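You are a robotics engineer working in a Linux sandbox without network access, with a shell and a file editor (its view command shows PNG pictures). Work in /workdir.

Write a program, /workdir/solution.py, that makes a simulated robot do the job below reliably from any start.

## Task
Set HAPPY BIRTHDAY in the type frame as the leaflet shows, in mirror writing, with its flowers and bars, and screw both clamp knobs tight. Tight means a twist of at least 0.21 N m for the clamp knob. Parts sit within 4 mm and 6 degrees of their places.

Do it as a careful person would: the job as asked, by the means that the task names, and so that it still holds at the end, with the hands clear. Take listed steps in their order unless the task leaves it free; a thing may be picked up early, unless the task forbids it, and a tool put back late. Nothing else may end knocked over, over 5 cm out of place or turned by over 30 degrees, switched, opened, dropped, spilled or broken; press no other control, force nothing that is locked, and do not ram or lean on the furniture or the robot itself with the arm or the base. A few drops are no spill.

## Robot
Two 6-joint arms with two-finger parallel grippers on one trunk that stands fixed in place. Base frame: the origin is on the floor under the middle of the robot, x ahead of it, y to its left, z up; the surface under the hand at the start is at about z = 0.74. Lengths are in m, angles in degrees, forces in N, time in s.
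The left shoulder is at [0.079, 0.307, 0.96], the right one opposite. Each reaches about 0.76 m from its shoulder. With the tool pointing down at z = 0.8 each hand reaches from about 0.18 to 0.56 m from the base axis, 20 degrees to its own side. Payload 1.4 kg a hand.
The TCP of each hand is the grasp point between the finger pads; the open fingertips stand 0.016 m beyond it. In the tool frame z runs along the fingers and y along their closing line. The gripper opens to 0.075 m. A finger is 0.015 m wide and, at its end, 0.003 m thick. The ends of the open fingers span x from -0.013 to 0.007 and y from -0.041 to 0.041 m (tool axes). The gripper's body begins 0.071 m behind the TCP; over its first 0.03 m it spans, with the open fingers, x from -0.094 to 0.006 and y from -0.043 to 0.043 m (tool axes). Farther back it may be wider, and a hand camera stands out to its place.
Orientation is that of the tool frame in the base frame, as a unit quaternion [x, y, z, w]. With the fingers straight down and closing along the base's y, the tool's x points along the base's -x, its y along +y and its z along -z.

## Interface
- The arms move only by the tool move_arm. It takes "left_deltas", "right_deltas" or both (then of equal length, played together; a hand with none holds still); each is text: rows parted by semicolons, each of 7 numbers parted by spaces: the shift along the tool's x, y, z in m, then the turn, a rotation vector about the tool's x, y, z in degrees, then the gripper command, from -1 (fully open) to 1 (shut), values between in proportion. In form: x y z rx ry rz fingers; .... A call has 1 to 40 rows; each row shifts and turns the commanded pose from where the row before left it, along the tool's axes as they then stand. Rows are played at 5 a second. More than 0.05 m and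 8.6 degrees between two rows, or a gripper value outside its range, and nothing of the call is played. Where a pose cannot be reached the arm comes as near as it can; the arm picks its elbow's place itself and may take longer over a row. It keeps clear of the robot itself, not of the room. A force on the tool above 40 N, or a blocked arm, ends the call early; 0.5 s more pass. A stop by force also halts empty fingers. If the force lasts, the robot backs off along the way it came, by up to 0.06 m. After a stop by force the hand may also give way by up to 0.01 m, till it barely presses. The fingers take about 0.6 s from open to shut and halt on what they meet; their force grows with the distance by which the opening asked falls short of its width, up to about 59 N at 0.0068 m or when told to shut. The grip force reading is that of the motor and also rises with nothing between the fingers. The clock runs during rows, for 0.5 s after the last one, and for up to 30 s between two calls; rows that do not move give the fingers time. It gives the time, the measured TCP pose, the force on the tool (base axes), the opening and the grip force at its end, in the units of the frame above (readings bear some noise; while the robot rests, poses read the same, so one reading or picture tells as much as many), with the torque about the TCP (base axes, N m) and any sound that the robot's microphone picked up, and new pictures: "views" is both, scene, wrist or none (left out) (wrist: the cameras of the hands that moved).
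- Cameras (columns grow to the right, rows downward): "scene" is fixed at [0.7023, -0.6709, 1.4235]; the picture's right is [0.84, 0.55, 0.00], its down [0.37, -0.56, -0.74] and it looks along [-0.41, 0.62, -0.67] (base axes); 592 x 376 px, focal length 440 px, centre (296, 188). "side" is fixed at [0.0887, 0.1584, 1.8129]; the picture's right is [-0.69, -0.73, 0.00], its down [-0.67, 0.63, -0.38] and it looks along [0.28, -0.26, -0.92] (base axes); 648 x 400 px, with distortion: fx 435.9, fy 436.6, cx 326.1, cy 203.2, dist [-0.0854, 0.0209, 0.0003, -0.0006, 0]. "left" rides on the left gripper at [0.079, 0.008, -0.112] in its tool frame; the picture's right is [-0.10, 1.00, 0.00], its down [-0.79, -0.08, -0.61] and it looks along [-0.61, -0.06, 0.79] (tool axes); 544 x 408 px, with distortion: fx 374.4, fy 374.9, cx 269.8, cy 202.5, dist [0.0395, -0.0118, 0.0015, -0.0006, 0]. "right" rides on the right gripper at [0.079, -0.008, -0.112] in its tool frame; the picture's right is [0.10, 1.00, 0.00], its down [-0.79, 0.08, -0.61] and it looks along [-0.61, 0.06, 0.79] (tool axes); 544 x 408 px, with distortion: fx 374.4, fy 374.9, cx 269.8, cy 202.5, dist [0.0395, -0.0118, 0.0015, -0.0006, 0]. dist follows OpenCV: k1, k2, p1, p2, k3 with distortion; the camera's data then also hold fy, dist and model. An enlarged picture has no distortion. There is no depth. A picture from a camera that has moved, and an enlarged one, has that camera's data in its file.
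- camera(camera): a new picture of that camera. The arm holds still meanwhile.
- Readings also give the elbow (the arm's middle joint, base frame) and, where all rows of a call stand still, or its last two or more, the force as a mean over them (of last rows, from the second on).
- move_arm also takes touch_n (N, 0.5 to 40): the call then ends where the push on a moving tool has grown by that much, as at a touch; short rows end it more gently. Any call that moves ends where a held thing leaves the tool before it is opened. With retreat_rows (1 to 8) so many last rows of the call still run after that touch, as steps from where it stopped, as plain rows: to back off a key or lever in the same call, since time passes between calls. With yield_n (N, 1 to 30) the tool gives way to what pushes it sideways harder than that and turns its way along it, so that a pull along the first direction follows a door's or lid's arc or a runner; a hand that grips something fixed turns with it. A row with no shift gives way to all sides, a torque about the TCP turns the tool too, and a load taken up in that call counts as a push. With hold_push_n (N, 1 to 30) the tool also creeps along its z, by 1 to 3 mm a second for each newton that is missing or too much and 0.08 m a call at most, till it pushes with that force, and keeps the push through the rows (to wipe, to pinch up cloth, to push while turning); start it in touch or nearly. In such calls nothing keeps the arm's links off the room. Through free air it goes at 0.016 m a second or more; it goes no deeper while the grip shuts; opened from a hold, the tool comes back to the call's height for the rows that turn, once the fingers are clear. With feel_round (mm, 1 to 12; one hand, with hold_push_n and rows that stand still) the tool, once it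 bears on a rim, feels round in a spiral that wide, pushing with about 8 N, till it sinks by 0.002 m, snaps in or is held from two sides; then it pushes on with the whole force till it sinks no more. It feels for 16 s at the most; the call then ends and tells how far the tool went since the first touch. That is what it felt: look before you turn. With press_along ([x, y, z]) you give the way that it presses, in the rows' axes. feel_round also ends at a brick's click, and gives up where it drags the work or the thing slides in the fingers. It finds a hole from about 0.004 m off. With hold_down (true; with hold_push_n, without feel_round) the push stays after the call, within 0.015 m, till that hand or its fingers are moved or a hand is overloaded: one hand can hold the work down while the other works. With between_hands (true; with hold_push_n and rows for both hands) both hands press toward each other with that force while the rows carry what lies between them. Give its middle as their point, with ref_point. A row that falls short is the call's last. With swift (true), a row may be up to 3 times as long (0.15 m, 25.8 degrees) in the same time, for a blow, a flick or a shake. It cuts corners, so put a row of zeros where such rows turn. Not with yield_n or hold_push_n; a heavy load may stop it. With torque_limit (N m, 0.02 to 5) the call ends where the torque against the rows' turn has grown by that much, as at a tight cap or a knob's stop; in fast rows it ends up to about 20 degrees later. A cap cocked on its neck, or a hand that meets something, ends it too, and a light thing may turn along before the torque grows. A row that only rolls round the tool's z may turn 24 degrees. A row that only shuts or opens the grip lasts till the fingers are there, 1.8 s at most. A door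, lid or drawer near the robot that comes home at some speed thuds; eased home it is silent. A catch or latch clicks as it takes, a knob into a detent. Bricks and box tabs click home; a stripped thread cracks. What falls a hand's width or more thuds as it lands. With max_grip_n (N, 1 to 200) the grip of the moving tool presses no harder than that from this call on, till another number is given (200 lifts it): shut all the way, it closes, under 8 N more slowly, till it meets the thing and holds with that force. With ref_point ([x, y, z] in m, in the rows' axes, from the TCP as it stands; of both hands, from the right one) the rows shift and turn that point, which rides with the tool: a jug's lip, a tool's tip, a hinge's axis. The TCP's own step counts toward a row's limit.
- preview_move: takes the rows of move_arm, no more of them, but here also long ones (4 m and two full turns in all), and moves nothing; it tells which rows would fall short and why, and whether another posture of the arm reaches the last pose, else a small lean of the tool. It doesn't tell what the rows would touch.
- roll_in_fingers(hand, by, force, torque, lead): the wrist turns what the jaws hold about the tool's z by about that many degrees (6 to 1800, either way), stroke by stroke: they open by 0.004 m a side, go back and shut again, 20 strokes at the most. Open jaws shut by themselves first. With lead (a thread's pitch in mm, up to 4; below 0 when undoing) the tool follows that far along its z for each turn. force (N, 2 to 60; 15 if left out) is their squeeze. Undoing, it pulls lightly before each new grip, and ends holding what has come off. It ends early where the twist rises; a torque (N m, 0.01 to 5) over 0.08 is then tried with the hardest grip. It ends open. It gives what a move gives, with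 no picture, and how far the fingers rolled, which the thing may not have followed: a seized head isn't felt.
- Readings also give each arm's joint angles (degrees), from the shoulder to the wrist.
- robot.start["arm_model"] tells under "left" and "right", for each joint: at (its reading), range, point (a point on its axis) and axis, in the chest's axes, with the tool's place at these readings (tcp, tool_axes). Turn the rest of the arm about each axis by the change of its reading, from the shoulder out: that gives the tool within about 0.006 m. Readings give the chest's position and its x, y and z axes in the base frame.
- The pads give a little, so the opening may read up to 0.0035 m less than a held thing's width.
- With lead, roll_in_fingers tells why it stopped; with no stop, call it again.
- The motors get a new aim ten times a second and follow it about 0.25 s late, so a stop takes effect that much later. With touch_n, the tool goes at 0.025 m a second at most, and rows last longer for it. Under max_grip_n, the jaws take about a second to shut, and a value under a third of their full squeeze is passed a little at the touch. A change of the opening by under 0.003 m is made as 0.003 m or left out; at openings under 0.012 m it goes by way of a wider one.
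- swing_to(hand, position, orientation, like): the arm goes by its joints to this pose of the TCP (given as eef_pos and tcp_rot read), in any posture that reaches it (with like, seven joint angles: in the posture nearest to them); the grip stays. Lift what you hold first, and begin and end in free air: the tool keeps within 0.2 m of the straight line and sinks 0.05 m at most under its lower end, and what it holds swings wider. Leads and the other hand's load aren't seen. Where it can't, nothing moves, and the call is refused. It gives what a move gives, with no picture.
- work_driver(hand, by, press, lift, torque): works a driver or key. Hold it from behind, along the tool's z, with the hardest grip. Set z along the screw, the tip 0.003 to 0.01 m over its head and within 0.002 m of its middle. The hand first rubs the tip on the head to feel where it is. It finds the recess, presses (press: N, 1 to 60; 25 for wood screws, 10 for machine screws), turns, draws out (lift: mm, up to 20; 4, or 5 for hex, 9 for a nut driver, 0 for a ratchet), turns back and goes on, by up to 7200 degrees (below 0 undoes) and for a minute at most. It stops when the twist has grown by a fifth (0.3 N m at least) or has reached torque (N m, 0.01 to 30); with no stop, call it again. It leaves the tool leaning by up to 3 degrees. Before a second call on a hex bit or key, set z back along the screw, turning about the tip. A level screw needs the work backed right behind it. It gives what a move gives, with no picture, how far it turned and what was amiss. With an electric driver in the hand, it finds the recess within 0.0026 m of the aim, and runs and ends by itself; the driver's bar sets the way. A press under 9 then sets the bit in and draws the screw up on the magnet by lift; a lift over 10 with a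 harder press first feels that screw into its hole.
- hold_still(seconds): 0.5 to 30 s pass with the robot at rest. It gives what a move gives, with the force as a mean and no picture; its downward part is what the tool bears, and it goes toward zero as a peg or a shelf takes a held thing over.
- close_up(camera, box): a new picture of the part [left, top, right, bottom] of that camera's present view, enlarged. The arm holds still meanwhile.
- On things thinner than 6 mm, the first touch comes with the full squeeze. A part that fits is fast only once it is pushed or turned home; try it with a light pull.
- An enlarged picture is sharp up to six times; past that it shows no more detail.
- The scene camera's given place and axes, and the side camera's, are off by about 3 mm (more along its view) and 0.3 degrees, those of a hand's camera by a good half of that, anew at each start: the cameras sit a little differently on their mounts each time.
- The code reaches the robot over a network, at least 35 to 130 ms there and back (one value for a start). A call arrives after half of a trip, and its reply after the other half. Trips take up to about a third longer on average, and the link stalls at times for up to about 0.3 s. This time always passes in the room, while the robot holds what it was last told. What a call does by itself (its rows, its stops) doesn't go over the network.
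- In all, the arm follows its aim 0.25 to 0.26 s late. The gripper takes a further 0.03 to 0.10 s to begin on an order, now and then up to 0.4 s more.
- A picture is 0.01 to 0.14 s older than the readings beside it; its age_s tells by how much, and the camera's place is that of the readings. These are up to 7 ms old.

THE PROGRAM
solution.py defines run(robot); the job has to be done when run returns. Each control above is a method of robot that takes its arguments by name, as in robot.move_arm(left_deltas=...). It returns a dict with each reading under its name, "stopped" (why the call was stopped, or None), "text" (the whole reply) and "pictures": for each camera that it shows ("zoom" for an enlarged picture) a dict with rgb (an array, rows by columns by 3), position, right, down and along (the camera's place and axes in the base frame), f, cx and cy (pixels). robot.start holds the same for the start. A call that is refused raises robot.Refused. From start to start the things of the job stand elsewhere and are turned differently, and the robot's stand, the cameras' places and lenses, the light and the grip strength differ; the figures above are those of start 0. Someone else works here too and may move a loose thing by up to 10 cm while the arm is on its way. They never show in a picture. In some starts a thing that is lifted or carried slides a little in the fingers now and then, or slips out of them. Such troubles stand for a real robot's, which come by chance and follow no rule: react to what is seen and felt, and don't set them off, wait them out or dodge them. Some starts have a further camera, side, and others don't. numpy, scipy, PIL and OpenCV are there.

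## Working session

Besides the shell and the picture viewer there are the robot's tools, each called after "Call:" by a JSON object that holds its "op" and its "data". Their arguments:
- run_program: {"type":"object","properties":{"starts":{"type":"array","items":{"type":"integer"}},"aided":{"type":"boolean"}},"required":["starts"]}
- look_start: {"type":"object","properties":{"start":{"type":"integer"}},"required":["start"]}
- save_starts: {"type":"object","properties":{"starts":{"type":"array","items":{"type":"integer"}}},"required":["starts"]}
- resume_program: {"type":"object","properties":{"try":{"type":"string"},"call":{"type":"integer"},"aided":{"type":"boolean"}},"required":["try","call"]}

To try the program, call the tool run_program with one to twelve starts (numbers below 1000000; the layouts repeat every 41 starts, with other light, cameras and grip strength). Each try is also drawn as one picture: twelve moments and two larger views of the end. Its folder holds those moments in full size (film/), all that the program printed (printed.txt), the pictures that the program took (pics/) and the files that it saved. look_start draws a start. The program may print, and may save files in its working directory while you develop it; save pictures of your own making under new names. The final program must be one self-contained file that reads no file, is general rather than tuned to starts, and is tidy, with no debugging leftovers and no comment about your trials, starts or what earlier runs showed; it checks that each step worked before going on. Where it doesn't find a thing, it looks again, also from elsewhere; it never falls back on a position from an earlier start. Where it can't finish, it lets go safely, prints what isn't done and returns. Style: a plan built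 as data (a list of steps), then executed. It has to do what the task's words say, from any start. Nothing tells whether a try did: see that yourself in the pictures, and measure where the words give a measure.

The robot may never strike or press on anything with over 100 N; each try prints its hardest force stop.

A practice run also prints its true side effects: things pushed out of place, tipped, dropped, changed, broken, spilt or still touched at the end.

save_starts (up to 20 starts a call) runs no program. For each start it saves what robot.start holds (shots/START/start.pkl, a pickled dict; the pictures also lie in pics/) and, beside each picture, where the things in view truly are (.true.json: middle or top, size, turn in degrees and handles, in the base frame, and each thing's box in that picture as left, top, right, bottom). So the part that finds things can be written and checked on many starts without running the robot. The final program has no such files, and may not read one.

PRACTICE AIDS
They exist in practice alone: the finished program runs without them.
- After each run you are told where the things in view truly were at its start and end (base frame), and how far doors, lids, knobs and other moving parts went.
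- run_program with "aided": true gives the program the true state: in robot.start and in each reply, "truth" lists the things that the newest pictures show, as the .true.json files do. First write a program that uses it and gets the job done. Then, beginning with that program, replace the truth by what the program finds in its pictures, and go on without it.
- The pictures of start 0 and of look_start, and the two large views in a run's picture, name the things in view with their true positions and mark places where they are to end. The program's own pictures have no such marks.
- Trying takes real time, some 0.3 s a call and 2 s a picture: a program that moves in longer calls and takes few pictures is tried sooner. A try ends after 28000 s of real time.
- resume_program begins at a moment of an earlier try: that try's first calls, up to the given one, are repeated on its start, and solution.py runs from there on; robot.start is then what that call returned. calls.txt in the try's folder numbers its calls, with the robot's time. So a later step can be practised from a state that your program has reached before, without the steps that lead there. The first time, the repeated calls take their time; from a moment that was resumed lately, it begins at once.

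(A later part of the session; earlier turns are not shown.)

```bash
cd /workdir; cat dev/trk.py; cat dev/shapes.py
```

```text
import numpy as np, cv2
from kin import *
WARM,INK,ANY=0,1,2
def unit(v): return v/np.linalg.norm(v,axis=-1,keepdims=True)
def apply(T,X): return X@T[:3,:3].T+T[:3,3]
def planar(x,y,yaw,z=0.): return pose(rot([0,0,yaw]),[x,y,z])
def twist(v): return pose(rot(v[3:]),v[:3])
class View:
    def __init__(s,p):
        rgb=p['rgb'];s.f=p['f'];s.c=np.array([p['cx'],p['cy']])-.5
        if p.get('dist') is not None:
            K=np.array([[s.f,0,s.c[0]],[0,p['fy'],s.c[1]],[0,0,1]]);N=K.copy();N[1,1]=s.f
            m=cv2.initUndistortRectifyMap(K,np.array(p['dist'],float),None,N,rgb.shape[1::-1],cv2.CV_32FC1)
            rgb=cv2.remap(rgb,*m,cv2.INTER_CUBIC,borderMode=cv2.BORDER_REPLICATE)
        s.rgb=rgb;T=campose(p);u,_,v=np.linalg.svd(T[:3,:3]);s.T=pose(u@v,T[:3,3])
        im=cv2.GaussianBlur(rgb.astype(np.float32),(0,0),.7)
        s.ref=np.median(im[:im.shape[0]//2].reshape(-1,3),0)
        n=im/s.ref
        s.ch=np.dstack([n[...,0]-n[...,2],n.mean(2)])
        s.free=np.ones(rgb.shape[:2],np.uint8)
    def px(s,C): return s.c+s.f*C[...,:2]/C[...,2:]
    def sample(s,im,uv):
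        uv=uv.astype(np.float32);return cv2.remap(im,uv[...,0],uv[...,1],cv2.INTER_LINEAR,borderMode=cv2.BORDER_CONSTANT)
def box_edges(lo,hi,kind,step,size=None):
    out=[];lo=np.array(lo,float);hi=np.array(hi,float);E=np.eye(3)
    for a in range(3):
        b,c=(a+1)%3,(a+2)%3;n=max(1,int(round(((hi-lo) if size is None else size)[a]/step)))
        for sb in (-1,1):
            for sc in (-1,1):
                for k in range(n):
                    p=np.zeros(3);p[a]=lo[a]+(k+.5)/n*(hi[a]-lo[a]);p[b]=hi[b] if sb>0 else lo[b];p[c]=hi[c] if sc>0 else lo[c]
                    out.append([*p,*(E[a]*(hi[a]-lo[a])/n),*(E[b]*sb),*(E[c]*sc),kind])
    return np.array(out)
def hidden(P,eye,boxes,grow=-2e-4):
    d=eye-P;d=np.where(abs(d)<1e-9,1e-9,d);h=np.zeros(len(P),bool)
    for lo,hi in boxes:
        a=(np.array(lo)-grow-P)/d;b=(np.array(hi)+grow-P)/d
        t0=np.minimum(a,b).max(1);t1=np.maximum(a,b).min(1)
        h|=(t1>np.maximum(t0,0))&(t0<1)
    return h
def visible(E,boxes,T):
    eye=inv(T)[:3,3];v=unit(eye-E[:,:3]);f1=(v*E[:,6:9]).sum(1);f2=(v*E[:,9:12]).sum(1)
    ok=(np.maximum(f1,f2)>0)&~hidden(E[:,:3],eye,boxes)
    crease=np.minimum(f1,f2)>0
    ok&=~(crease&(np.minimum(f1,f2)<.15))
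    ok&=~(crease&(E[:,12]==INK))
    k=np.where(crease,ANY,E[:,12]).astype(int)
    return ok,k
def profiles(v,E,kind,T,R):
    C=apply(T,E[:,:3]);u=v.px(C);t=v.px(apply(T,E[:,:3]+E[:,3:6]/2))-v.px(apply(T,E[:,:3]-E[:,3:6]/2))
    n=unit(t[:,::-1]*[1,-1]);o=v.px(apply(T,E[:,:3]+1e-4*(E[:,6:9]+E[:,9:12])))-u
    n*=np.where((o*n).sum(1)<0,-1,1)[:,None]
    s=np.arange(-R-1,R+2);a=np.array([-.3,-.1,.1,.3])
    uv=u[:,None,None]+a[None,:,None,None]*t[:,None,None]+s[None,None,:,None]*n[:,None,None]
    uv=uv.reshape(len(E)*4,len(s),2)
    p=v.sample(v.ch,uv).reshape(len(E),4,len(s),2).mean(1);free=v.sample(v.free,uv).reshape(len(E),4,len(s)).min(1)
    g=p[:,2:]-p[:,:-2];L=np.maximum(p[:,:,1].mean(1,keepdims=True),.15)
    S=np.where(kind[:,None]==WARM,-g[...,0]*3,np.where(kind[:,None]==INK,g[...,1],abs(g[...,1])))/L
    S=np.maximum(S,0)*free[:,2:]*free[:,:-2]
    Jp=v.f/C[:,2:]*np.c_[n,-(n*C[:,:2]).sum(1)/C[:,2]]
    Jp=Jp@T[:3,:3]
    return S,np.c_[Jp,np.cross(E[:,:3],Jp)],u,n,free[:,R+1]>0
def peaks(S,at,sig):
    R=S.shape[1]//2;s=np.arange(-R,R+1)
    top=np.zeros(S.shape,bool);top[:,1:-1]=(S[:,1:-1]>=S[:,2:])&(S[:,1:-1]>S[:,:-2])&(S[:,2:]>0)&(S[:,:-2]>0)
    q=top*S/(S+.12)*np.exp(-.5*((s-at[:,None])/sig)**2)
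    i=np.clip(q.argmax(1),1,2*R-1);k=np.arange(len(S));a,b,c=S[k,i-1],S[k,i],S[k,i+1]
    d=i-R+.5*(a-c)/np.minimum(a-2*b+c,-1e-6)
    return d,q[k,i]
def fit(v,E0,boxes,T,sig,R=10,dbg=None,shift=True):
    """T: object in camera; twists in the object's frame, prior sig(6)"""
    tot=np.zeros(6);P=np.diag(1/np.array(sig)**2)
    for rnd,(R,sgs) in enumerate(((R,(4,3,2)),(5,(2,1.5)),(4,(1.5,1.2)))):
        ok,kind=visible(E0,boxes,T);C=apply(T,E0[:,:3]);ok&=C[:,2]>.02
        u=v.px(C);ok&=(u>0).all(1)&(u<v.rgb.shape[1::-1]).all(1)
        if ok.sum()<6: return None
        E=E0[ok];kind=kind[ok]
        S,J,u,n,free=profiles(v,E,kind,T,R)
        at=np.zeros(len(E));d=np.zeros(6)
        if rnd==0 and shift:
            g=np.arange(-R+1,R);G=np.stack(np.meshgrid(g,g),-1).reshape(-1,2);G=G[np.hypot(*G.T)<R]
            Q=S/(S+.12);idx=np.rint(G@n.T).astype(int)+R
            at=n@G[Q[np.arange(len(E)),idx].sum(1).argmax()]
        for sg in sgs:
            m,w=peaks(S,at,sg);w=w/.7**2/4
            H=J.T@(J*w[:,None]);d=np.linalg.solve(H+P,J.T@(w*m)-P@tot);at=J@d
        T=T@twist(d);tot+=d
    good=(w*.49*4>.15)&(abs(m-at)<1.2)
    if dbg is not None: dbg.append((u+n*at[:,None],u+n*m[:,None],good,free))
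    return dict(T=T,H=H,share=good.sum()/max(free.sum(),1),n=good.sum(),rms=np.sqrt(np.mean((m-at)[good]**2)) if good.any() else 9,E=E,idx=np.flatnonzero(ok),pt=u+n*m[:,None],nrm=n,good=good,res=m-at,w=w,Jp=J[:,:3],kind=kind)
def draw(v,dbg,k=2):
    im=cv2.resize(v.rgb,None,fx=k,fy=k,interpolation=cv2.INTER_CUBIC)
    for a,b,good,free in dbg:
        for p,g,f in zip(a,good,free):
            if f: cv2.circle(im,tuple(int(x) for x in ((p+.5)*k-.5)*16),12,(0,255,0) if g else (255,0,0),-1,cv2.LINE_AA,4)
    return im
from trk import *
GLYPHS={
'H':'-9.7,-12.5 -3.5,-12.5 -3.5,-3.2 3.5,-3.2 3.5,-12.5 9.7,-12.5 9.7,12.5 3.5,12.5 3.5,3.3 -3.5,3.3 -3.5,12.5 -9.7,12.5',
'A':'-10.8,-12.5 -4.4,-12.5 -3.5,-9.1 3.5,-9.1 4.4,-12.5 10.8,-12.5 3.7,12.5 -3.7,12.5|0,5.5 2.2,-3.3 -2.2,-3.3',
'P':'-8.2,4 -7.5,-.5 -5.6,-3.2 -2.6,-4.4 2.1,-4.4 2.1,-12.5 8.2,-12.5 8.2,12.5 -2.6,12.5 -5.6,11.3 -7.5,8.6|2.1,6.6 2.1,1.4 -1,1.4 -2.1,4 -1,6.6',
'Y':'-3,-12.5 3,-12.5 3,-2.6 10.1,12.5 3.6,12.5 0,4.4 -3.6,12.5 -10.1,12.5 -3,-2.6',
'B':'-5.5,.6 -8,-2 -8.7,-5.5 -7.7,-9.9 -4.2,-12.5 8.7,-12.5 8.7,12.5 -3.6,12.5 -7.4,10 -8.3,6 -7.6,2.7|2.7,7 2.7,2.8 -1.4,2.8 -2.2,4.9 -1.4,7|2.7,-2.5 2.7,-6.6 -1.9,-6.6 -2.8,-4.5 -1.9,-2.5',
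'I':'-3.1,-12.5 3.1,-12.5 3.1,12.5 -3.1,12.5',
'R':'-9.2,-12.5 -2.5,-12.5 .6,-3.6 3.1,-3.6 3.1,-12.5 9.2,-12.5 9.2,12.5 -3.2,12.5 -6.5,11 -8.5,7.6 -8.8,3.5 -7.6,-.1 -5.5,-2.7|3.1,6.4 3.1,2.3 -1.6,2.3 -2.7,4.3 -1.6,6.4',
'T':'-2.6,-12.5 2.6,-12.5 2.6,6 7.7,6 7.7,12.5 -7.7,12.5 -7.7,6 -2.6,6',
'D':'-9.2,0 -8.6,-5 -6.8,-9.1 -3.7,-11.6 1,-12.5 9.2,-12.5 9.2,12.5 1,12.5 -3.7,11.6 -6.8,9.1 -8.6,5|3,6.5 3,-6.5 0,-6.4 -2.1,-4.7 -2.8,0 -2.1,4.7 0,6.4',
'S':'0,12.5 -4,11.8 -7,9.5 -8.3,3.9 -3,3.9 -2,6.4 1,6.7 2.2,5 1,3.9 -5,1.6 -7.4,-1 -8.1,-5 -6.9,-9.5 -4,-11.8 0,-12.5 3.8,-11.8 6.8,-9.3 7.9,-4.4 2.6,-4.4 1.4,-6.9 -1.6,-6.9 -2.3,-5.1 -.8,-4 5,-2.1 7.7,.6 8.3,4.5 6.9,9.6 4,11.9',
'E':'8,-12.5 8,12.5 -7.7,12.5 -7.7,6.4 2.2,6.4 2.2,3.1 -6.2,3.1 -6.2,-2.8 2.2,-2.8 2.2,-6.4 -8,-6.4 -8,-12.5',
'N':'-10.3,-12.5 -4.4,-12.5 4.2,.5 4.2,-12.5 10.3,-12.5 10.3,12.5 4.4,12.5 -4.2,-.5 -4.2,12.5 -10.3,12.5',
}
WIDTH=dict(zip('*HPDYRTNABSEI',[27,22.2,19.1,21.1,23,21.6,18.2,23.4,24.3,20.2,19.3,18.8,12]))
def outlines(nm):
    if nm=='*':
        t=np.arange(10)*np.pi/5;petal=np.c_[7.7+3.9*np.cos(t),2.25*np.sin(t)]
        return [petal@rot([0,0,k*np.pi/4])[:2,:2].T for k in range(8)]
    out=[]
    for k,s in enumerate(GLYPHS[nm].split('|')):
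        p=np.array([q.split(',') for q in s.split()],float)
        if (cv2.contourArea(p.astype(np.float32),True)>0)!=(k==0): p=p[::-1]
        out.append(p)
    return out
def prism_edges(poly,zs,kind,step,counts=None):
    out=[]
    for i,(a,b) in enumerate(zip(poly,np.roll(poly,-1,0))):
        L=np.linalg.norm(b-a);n=counts[i] if counts is not None else max(1,int(round(L/step)));d=(b-a)/n;o=np.array([d[1],-d[0]])/np.linalg.norm(d)
        for z,up in zs:
            for k in range(n): out.append([*(a+d*(k+.5)),z,*d,0,0,0,up,*o,0,kind])
    return np.array(out)
def circle(c,r,n): t=np.arange(n)*2*np.pi/n;return np.c_[c[0]+r*np.cos(t),c[1]+r*np.sin(t)]
def boxes_edges(B,kind,step,N=None):
    return np.vstack([box_edges(lo,hi,kind,step,None if N is None else np.array(N[i][1])-N[i][0]) for i,(lo,hi) in enumerate(B)])
D0=dict(depth=30,wood=21,top=23,iw=83,il=75,rw=12,bed=4,rail=16,ear=111,sx=-56,sy=50,pr=6.2,ph=20,sr=2.7,sh=33,scx=73.5,scy=103,scr=3.6,sch=5.5,**{'w'+k:v for k,v in WIDTH.items()})
def block(nm,D,N=D0):
    B=lambda D:[([-D['w'+nm]/2e3,-D['depth']/2e3,0],[D['w'+nm]/2e3,D['depth']/2e3,D['wood']/1e3])]
    E=[boxes_edges(B(D),WARM,.003,B(N))]+[prism_edges(p/1e3,[(D['wood']/1e3,-1),(D['top']/1e3,1)],INK,.003) for p in outlines(nm)]
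    return np.vstack(E),B(D)
def frame(D,N=D0):
    def B(D):
        iw,il,rw,bed,rail,ear=[D[k]/1e3 for k in 'iw il rw bed rail ear'.split()]
        return [([-il-rw,-ear,0],[il+rw,ear,bed]),([il,-iw-rw,bed],[il+rw,iw+rw,rail]),([-il-rw,-iw-rw,bed],[-il,iw+rw,rail]),([-il,iw,bed],[il,iw+rw,rail]),([-il,-iw-rw,bed],[il,-iw,rail])]
    E=[boxes_edges(B(D),ANY,.008,B(N))];d={k:v/1e3 for k,v in D.items()}
    for s in (-1,1):
        E.append(prism_edges(circle((d['sx'],s*d['sy']),d['pr'],12),[(d['bed'],-1),(d['ph'],1)],ANY,1))
        E.append(prism_edges(circle((d['sx'],s*d['sy']),d['sr'],8),[(d['sh'],1)],ANY,1))
        for t in (-1,1): E.append(prism_edges(circle((t*d['scx'],s*d['scy']),d['scr'],8),[(d['sch'],1)],ANY,1))
    return np.vstack(E),B(D)
def finger_mask(v,hand,width=.075):
    Tc=inv(CAM[hand]);free=np.ones(v.rgb.shape[:2],np.uint8)
    for s in (-1,1):
        P=np.array([[x,s*(width/2+y),z] for z,xs,t in ((.0175,(-.006,.008),.004),(-.006,(-.03,.008),.009),(-.05,(-.09,.008),.03),(-.075,(-.09,.008),.03)) for x in xs for y in (-.002,t)])
        cv2.fillConvexPoly(free,cv2.convexHull(v.px(apply(Tc,P)).astype(np.int32)),0)
    P=np.array([[x,y,z] for x in (-.09,.006) for y in (-.07,.07) for z in (-.056,-.09)])
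    cv2.fillConvexPoly(free,cv2.convexHull(v.px(apply(Tc,P)).astype(np.int32)),0)
    v.free=free
def _cam(s):
    R=np.array([[-.0972*s,-.787,-.6095],[.9953,-.0768*s,-.06*s],[0,-.6125,.7905]]);u,_,w=np.linalg.svd(R);return pose(u@w,[.0789,.008*s,-.1125])
CAM={'left':_cam(1),'right':_cam(-1)}
```

```bash
cd /workdir; cat dev/e4.py; cat runs/007_start0/printed.txt | head -80
```

```text
import os, time, pickle
def run(robot):
    C={h:read(robot.start,h) for h in SIDE}
    log=[]
    def qread(r,h): return ik(h,read(r,h))[0]
    def goq(h,q,n=1,hold=0,tag=None,**kw):
        q0=ik(h,C[h])[0];rs=[];A=C[h]
        for i in range(n):
            P=fk(h,q0+(q-q0)*(i+1)/n);rs+=rows(A,P,-1,.045,8);A=P
        r=robot.move_arm(**{h+'_deltas':text(rs+[[0]*6+[-1]]*hold)},**kw);C[h]=A
        log.append(dict(h=h,q=q,r=r,tag=tag,n=n))
        return r
    def swing(h,T):
        r=robot.swing_to(hand=h,position=T[:3,3].tolist(),orientation=Rot.from_matrix(T[:3,:3]).as_quat().tolist());C[h]=T
        print('swing',diff(T,read(r,h)),r['clock']);return r
    swing('left',tool([.25,.5,.96]))
    h='right'
    for T in (tool([.40,-.02,.83],90),tool([.53,-.04,.83],90,25,90),tool([.25,-.3,.83],0)):
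        r=swing(h,T);q0=ik(h,T)[0];print(np.degrees(q0))
        for a in (3,-3,3,0,1,1.3,1.6,1.9,2.2,2.5,2.8,2.5,2,1.5,1,.7,.4,.1,-.2,-.5,-.8,-1.1):
            q=q0+np.radians(a)*np.array([1,1,-1,1,1,1]);p=qread(r,h);r=goq(h,q,2 if abs(a)==3 else 1)
            print('%4.1f'%a,'e',np.degrees(q-qread(r,h)).round(2),'mv',np.degrees(qread(r,h)-p).round(2),r[h+'_contact_force'],r[h+'_ft_torque'])
        for amp in ([2.5,-2,1.6,-1.3,1.1,-.9,.7,-.5,.3,0],):
            rs=[];A=C[h]
            for a in amp:
                P=fk(h,q0+np.radians(a)*np.array([.4,1,1,1,1,1]));rs+=rows(A,P,-1,.049,8.5,1)+[[0]*6+[-1]]*0;A=P
            try:
                r=robot.move_arm(**{h+'_deltas':text(rs)});C[h]=A
                print('dither',np.degrees(q0-qread(r,h)).round(2),diff(T,read(r,h)))
            except robot.Refused as e: print(e)
    pickle.dump(log,open('log.pkl','wb'))
swing [-4.6    -4.6     0.9     0.3437  0.5729  2.406 ] 1.0
swing [-14.       1.1     -1.8     -0.8102   1.1342  -3.2406] 2.2
[ 43.6196  50.6002  66.2833  63.1165  90.     -46.3804]
 3.0 e [ 0.03  1.31 -1.28  1.22  1.09  0.81] mv [ 1.98  2.01 -2.88  1.26  2.17 -2.03] [-4.7, -4.3, 0.2] [-0.02, 0.01, 0.07]
-3.0 e [ 0.14 -1.56  0.4  -0.92 -1.22 -1.33] mv [-6.11 -3.13  4.32 -3.86 -3.69 -3.85] [4.2, 4.0, -0.1] [0.05, 0.05, -0.09]
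 3.0 e [-0.1   1.4  -1.39  1.35  1.42  1.34] mv [ 6.24  3.04 -4.22  3.73  3.36  3.33] [-5.1, -4.5, -0.8] [-0.02, 0.01, 0.05]
 0.0 e [-0.23 -1.46  0.29 -0.76 -1.17 -1.22] mv [-2.87 -0.14  1.33 -0.88 -0.41 -0.44] [4.5, 3.1, -0.6] [-0.01, 0.06, -0.03]
 1.0 e [ 0.22 -0.66 -0.39  0.22  0.07  0.04] mv [ 0.55  0.2  -0.33  0.02 -0.23 -0.27] [0.1, -0.9, -0.1] [0.04, -0.05, 0.03]
 1.3 e [ 0.45 -0.29 -0.8   0.45  0.37  0.27] mv [ 0.07 -0.06  0.11  0.07 -0.    0.07] [-1.8, -2.0, -0.5] [0.04, -0.05, 0.02]
 1.6 e [ 0.37 -0.05 -0.81  0.51  0.67  0.68] mv [ 0.38  0.06 -0.29  0.24 -0.   -0.11] [-2.7, -3.0, -0.5] [0.05, 0.02, 0.01]
 1.9 e [ 0.18  0.34 -1.24  0.96  0.64  0.8 ] mv [ 0.5  -0.09  0.13 -0.15  0.33  0.18] [-1.6, -0.8, -0.6] [0.04, 0.0, 0.05]
 2.2 e [ 0.3   0.54 -0.88  0.58  0.61  0.76] mv [ 0.18  0.1  -0.66  0.68  0.33  0.35] [-2.7, -3.2, -0.3] [0.04, -0.02, 0.04]
 2.5 e [ 0.34  0.85 -1.14  0.83  0.8   0.79] mv [ 0.26 -0.01 -0.04  0.06  0.11  0.27] [-1.3, -3.2, -0.4] [0.04, 0.03, 0.05]
 2.8 e [ 0.38  1.07 -0.67  0.54  0.99  0.84] mv [ 0.25  0.08 -0.77  0.59  0.11  0.25] [-2.5, -3.2, 0.7] [0.05, 0.04, 0.05]
 2.5 e [ 0.07  0.76 -0.38  0.14  0.58  0.36] mv [0.01 0.01 0.01 0.1  0.11 0.18] [-3.7, -4.2, 0.4] [0.04, -0.03, 0.04]
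 2.0 e [-0.12  0.38  0.03 -0.14  0.19 -0.14] mv [-0.31 -0.12  0.1  -0.21 -0.11  0.01] [-1.2, 0.1, 0.0] [-0.02, 0.01, 0.0]
 1.5 e [-0.27 -0.17  0.65 -0.71 -0.2  -0.46] mv [-0.34  0.04 -0.12  0.07 -0.11 -0.18] [-2.0, -1.2, 0.2] [-0.02, -0.01, -0.07]
 1.0 e [-0.29 -0.59  0.78 -0.8  -0.38 -0.47] mv [-0.48 -0.08  0.36 -0.41 -0.33 -0.49] [1.7, 3.7, 1.7] [-0.08, 0.0, -0.02]
 0.7 e [-0.28 -1.02  1.23 -1.11 -0.45 -0.78] mv [-0.32  0.14 -0.15  0.01 -0.22  0.  ] [2.3, 1.7, 0.5] [-0.06, 0.0, -0.04]
 0.4 e [-0.18 -1.25  1.1  -0.94 -0.42 -0.59] mv [-0.4  -0.08  0.43 -0.47 -0.33 -0.48] [3.1, 3.1, -0.4] [-0.05, 0.04, -0.04]
 0.1 e [-0.26 -1.51  0.95 -0.94 -0.5  -0.6 ] mv [-0.21 -0.04  0.45 -0.3  -0.22 -0.3 ] [3.8, 3.8, -0.1] [-0.07, -0.02, -0.03]
-0.2 e [-0.34 -1.72  0.29 -0.49 -0.46 -0.51] mv [-0.22 -0.09  0.96 -0.75 -0.33 -0.39] [4.3, 3.0, -1.4] [-0.07, 0.0, -0.05]
-0.5 e [-0.28 -1.91  0.52 -0.49 -0.65 -0.76] mv [-0.36 -0.11  0.07 -0.3  -0.12 -0.04] [4.9, 3.2, -0.5] [-0.03, 0.01, -0.03]
-0.8 e [-0.3  -1.71  0.5  -0.51 -0.71 -0.62] mv [-0.28 -0.49  0.32 -0.28 -0.23 -0.44] [4.3, 3.8, -0.6] [-0.04, 0.0, -0.04]
-1.1 e [-0.47 -1.91  0.56 -0.56 -0.9  -0.63] mv [-0.13 -0.11  0.24 -0.24 -0.12 -0.29] [3.5, 1.6, -1.0] [-0.01, -0.02, -0.03]
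row 1 steps farther than a row can; nothing moved
swing [ 10.4    -17.4      6.      -1.8068  -1.5496  -3.4994] 21.3
[ 26.0356  63.4128  41.7893  63.2306  67.6829 -61.6752]
 3.0 e [-0.07  1.18 -0.82  0.92  0.7   0.8 ] mv [ 4.44  3.21 -3.4   3.14 -0.4   0.49] [-6.7, -3.0, -0.3] [0.03, -0.09, 0.08]
-3.0 e [ 0.23 -1.43 -0.36 -0.87 -1.57 -1.4 ] mv [-6.31 -3.38  5.54 -4.2  -3.73 -3.79] [6.8, 1.5, -0.6] [0.03, 0.07, -0.04]
 3.0 e [-0.29  1.45 -1.09  1.37  1.23  1.29] mv [ 6.52  3.12 -5.27  3.76  3.21  3.31] [-7.3, -2.1, -1.1] [0.0, -0.05, 0.05]
 0.0 e [-0.23 -1.36  0.5  -0.98 -1.33 -1.23] mv [-3.06 -0.19  1.41 -0.65 -0.44 -0.48] [5.9, 3.5, 0.7] [-0.03, 0.08, -0.06]
 1.0 e [ 0.22 -0.65 -0.86  0.25 -0.01  0.01] mv [ 0.55  0.28  0.36 -0.24 -0.32 -0.24] [5.7, 2.1, 0.3] [-0.03, 0.01, -0.01]
 1.3 e [ 0.26 -0.27 -0.94  0.53  0.34  0.33] mv [ 0.26 -0.07 -0.22  0.02 -0.05 -0.02] [2.3, 0.3, -1.2] [0.01, 0.0, 0.0]
 1.6 e [ 0.33 -0.02  0.31  0.11  0.6   0.58] mv [ 0.23  0.04 -1.55  0.72  0.04  0.04] [-4.5, -2.4, 0.0] [0.06, -0.02, 0.04]
 1.9 e [0.35 0.27 0.15 0.08 0.65 0.66] mv [ 0.29  0.02 -0.14  0.33  0.25  0.23] [-1.5, -1.7, -0.3] [0.05, 0.0, 0.05]
 2.2 e [ 0.37  0.6  -0.17  0.4   0.74  0.61] mv [ 0.27 -0.03  0.02 -0.02  0.21  0.34] [3.1, 1.0, 1.2] [0.05, -0.01, 0.05]
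 2.5 e [0.37 0.88 0.06 0.21 0.85 0.63] mv [ 0.3   0.02 -0.53  0.48  0.19  0.29] [-6.2, -2.2, -0.4] [0.06, -0.04, 0.06]
 2.8 e [ 0.19  1.07 -0.1   0.19  0.46  0.56] mv [ 0.48  0.11 -0.13  0.32  0.69  0.37] [-0.2, -0.2, 0.4] [0.05, 0.02, 0.06]
 2.5 e [ 0.07  0.85 -0.05  0.02  0.18  0.29] mv [-0.19 -0.08  0.25 -0.13 -0.02 -0.03] [-6.6, -3.8, -0.1] [0.03, -0.04, 0.07]
 2.0 e [-0.26  0.09  1.12 -0.86 -0.16 -0.07] mv [-0.17  0.26 -0.67  0.38 -0.17 -0.15] [0.9, 0.2, 0.4] [-0.05, 0.03, -0.04]
 1.5 e [-0.37 -0.45  1.04 -0.88 -0.77 -0.63] mv [-0.39  0.04  0.58 -0.48  0.11  0.07] [3.2, 2.2, -0.9] [-0.09, 0.05, -0.04]
 1.0 e [-0.25 -0.74  0.28 -0.64 -0.74 -0.76] mv [-0.62 -0.21  1.25 -0.74 -0.53 -0.37] [3.8, 0.9, 0.4] [-0.05, 0.04, -0.04]
 0.7 e [-0.47 -1.11  0.72 -0.94 -0.99 -0.83] mv [-0.08  0.07 -0.14  0.01 -0.06 -0.23] [3.0, 1.8, -0.1] [-0.07, 0.03, -0.02]
 0.4 e [-0.4  -1.37  0.54 -0.64 -1.   -0.74] mv [-0.37 -0.04  0.48 -0.61 -0.28 -0.4 ] [4.2, 2.8, -1.1] [-0.02, 0.05, -0.05]
 0.1 e [-0.32 -1.59  0.68 -0.89 -0.72 -0.7 ] mv [-0.38 -0.08  0.16 -0.05 -0.59 -0.34] [-1.3, -0.1, -2.0] [-0.03, -0.01, -0.04]
-0.2 e [-0.3  -2.01  0.7  -0.87 -0.71 -0.69] mv [-0.32  0.11  0.28 -0.31 -0.3  -0.31] [4.7, 0.9, -0.4] [-0.06, 0.03, -0.05]
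-0.5 e [-0.28 -1.75 -0.13 -0.35 -0.59 -0.67] mv [-0.32 -0.56  1.13 -0.82 -0.42 -0.32] [6.3, 3.6, 0.0] [-0.04, 0.02, -0.06]
-0.8 e [-0.32 -2.04  0.28 -0.42 -0.7  -0.72] mv [-0.25 -0.01 -0.11 -0.23 -0.2  -0.25] [0.0, 1.3, -1.4] [-0.06, 0.01, -0.05]
-1.1 e [-0.16 -1.84  0.2  -0.26 -0.53 -0.55] mv [-0.47 -0.49  0.38 -0.45 -0.47 -0.47] [7.7, 3.1, -0.6] [-0.03, 0.1, -0.05]
row 1 steps farther than a row can; nothing moved
swing [-5.2     1.9     0.3     0.9165  1.9476  2.0622] 42.0
[  0.       2.9796 138.2208  38.7996  90.       0.    ]
 3.0 e [ 0.38  0.72 -0.92  1.06  1.02  1.15] mv [ 2.39  1.44 -1.56  0.3   2.87  3.7 ] [-2.3, -0.6, 0.0] [0.05, -0.04, 0.04]
-3.0 e [-0.15 -0.83  0.49 -1.13 -1.1  -1.21] mv [-5.47 -4.45  4.59 -3.81 -3.88 -3.64] [1.4, 1.1, -0.5] [-0.04, 0.07, -0.04]
 3.0 e [ 0.34  0.65 -0.89  1.46  1.23  1.46] mv [ 5.51  4.53 -4.63  3.41  3.67  3.34] [-1.3, -0.1, -0.4] [0.06, -0.03, 0.02]
 0.0 e [-0.69 -0.89  0.46 -0.84 -1.13 -1.05] mv [-1.97 -1.46  1.66 -0.7  -0.64 -0.49] [2.8, 0.1, 0.3] [-0.02, 0.05, -0.07]
 1.0 e [ 0.3   0.04 -0.52  0.32  0.1   0.18] mv [ 0.    0.07 -0.03 -0.17 -0.23 -0.23] [-1.7, -0.4, 0.2] [0.0, -0.01, -0.01]
 1.3 e [ 0.31  0.39 -0.74  0.48  0.29  0.41] mv [ 0.29 -0.05 -0.08  0.14  0.11  0.07] [-2.0, -0.6, -0.6] [0.04, -0.02, 0.02]
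 1.6 e [ 0.61  0.71 -1.03  0.76  0.59  0.71] mv [ 0.   -0.02 -0.01  0.03  0.    0.  ] [-1.8, -0.3, -0.9] [0.01, -0.03, 0.03]
 1.9 e [ 0.36  0.71 -0.6   0.51  0.67  0.92] mv [ 0.55  0.3  -0.73  0.55  0.22  0.1 ] [-1.9, -0.8, 0.3] [0.09, -0.05, 0.02]
 2.2 e [ 0.12  0.85 -0.91  0.71  0.53  0.44] mv [0.54 0.16 0.01 0.09 0.44 0.78] [-2.4, -0.4, 0.7] [0.04, -0.05, 0.02]
 2.5 e [ 0.06  0.71 -0.59  0.48  0.51  0.72] mv [ 0.36  0.44 -0.62  0.54  0.33  0.02] [-3.1, -1.1, -0.2] [0.02, -0.06, -0.01]
 2.8 e [ 0.21  0.66 -0.66  0.53  0.6   0.62] mv [ 0.15  0.35 -0.23  0.25  0.21  0.39] [-2.3, -1.8, -0.3] [0.08, -0.01, 0.04]
 2.5 e [ 0.12  0.42 -0.37  0.18  0.3   0.3 ] mv [-0.21 -0.06  0.01  0.05  0.    0.02] [-1.0, -0.3, -1.1] [0.02, -0.02, 0.02]
 2.0 e [-0.41 -0.03  0.11 -0.23 -0.21 -0.22] mv [ 0.02 -0.05  0.03 -0.09  0.    0.02] [1.6, 0.4, -0.9] [0.0, 0.01, -0.01]
 1.5 e [-0.61 -0.7   0.66 -0.6  -0.6  -0.65] mv [-0.29  0.17 -0.05 -0.13 -0.11 -0.07] [2.0, 0.1, 0.4] [-0.05, 0.02, -0.01]
 1.0 e [-0.5  -0.92  0.69 -0.77 -0.66 -0.88] mv [-0.61 -0.28  0.47 -0.33 -0.44 -0.27] [1.7, 0.9, -0.7] [-0.04, 0.02, -0.05]
 0.7 e [-0.38 -1.    0.58 -0.63 -0.64 -0.74] mv [-0.42 -0.22  0.41 -0.44 -0.32 -0.43] [2.5, 0.5, -0.5] [-0.05, 0.06, -0.05]
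 0.4 e [-0.33 -0.92  0.68 -0.63 -0.73 -0.57] mv [-0.35 -0.37  0.2  -0.3  -0.21 -0.47] [2.2, 1.1, 0.0] [-0.03, 0.03, -0.02]
 0.1 e [-0.23 -0.9   0.82 -0.63 -0.7  -0.58] mv [-0.4  -0.33  0.16 -0.3  -0.33 -0.3 ] [2.0, 0.4, -1.3] [0.0, 0.01, -0.07]
-0.2 e [-0.42 -0.68  0.5  -0.48 -0.77 -0.76] mv [-0.11 -0.51  0.62 -0.45 -0.23 -0.11] [2.9, 0.5, -0.4] [-0.05, 0.03, -0.05]
-0.5 e [-0.2  -1.03  0.7  -0.52 -0.62 -0.54] mv [-0.52  0.04  0.1  -0.26 -0.45 -0.52] [1.4, 0.7, 0.4] [-0.02, 0.05, -0.02]
-0.8 e [-0.06 -0.9   0.39 -0.41 -0.57 -0.63] mv [-0.44 -0.42  0.61 -0.41 -0.34 -0.21] [2.0, 0.5, -0.5] [-0.06, 0.04, -0.03]
-1.1 e [-0.26 -0.72  0.4  -0.44 -0.64 -0.72] mv [-0.1  -0.48  0.3  -0.27 -0.23 -0.21] [2.3, 0.7, -0.3] [-0.02, 0.06, -0.02]
row 1 steps farther than a row can; nothing moved
```

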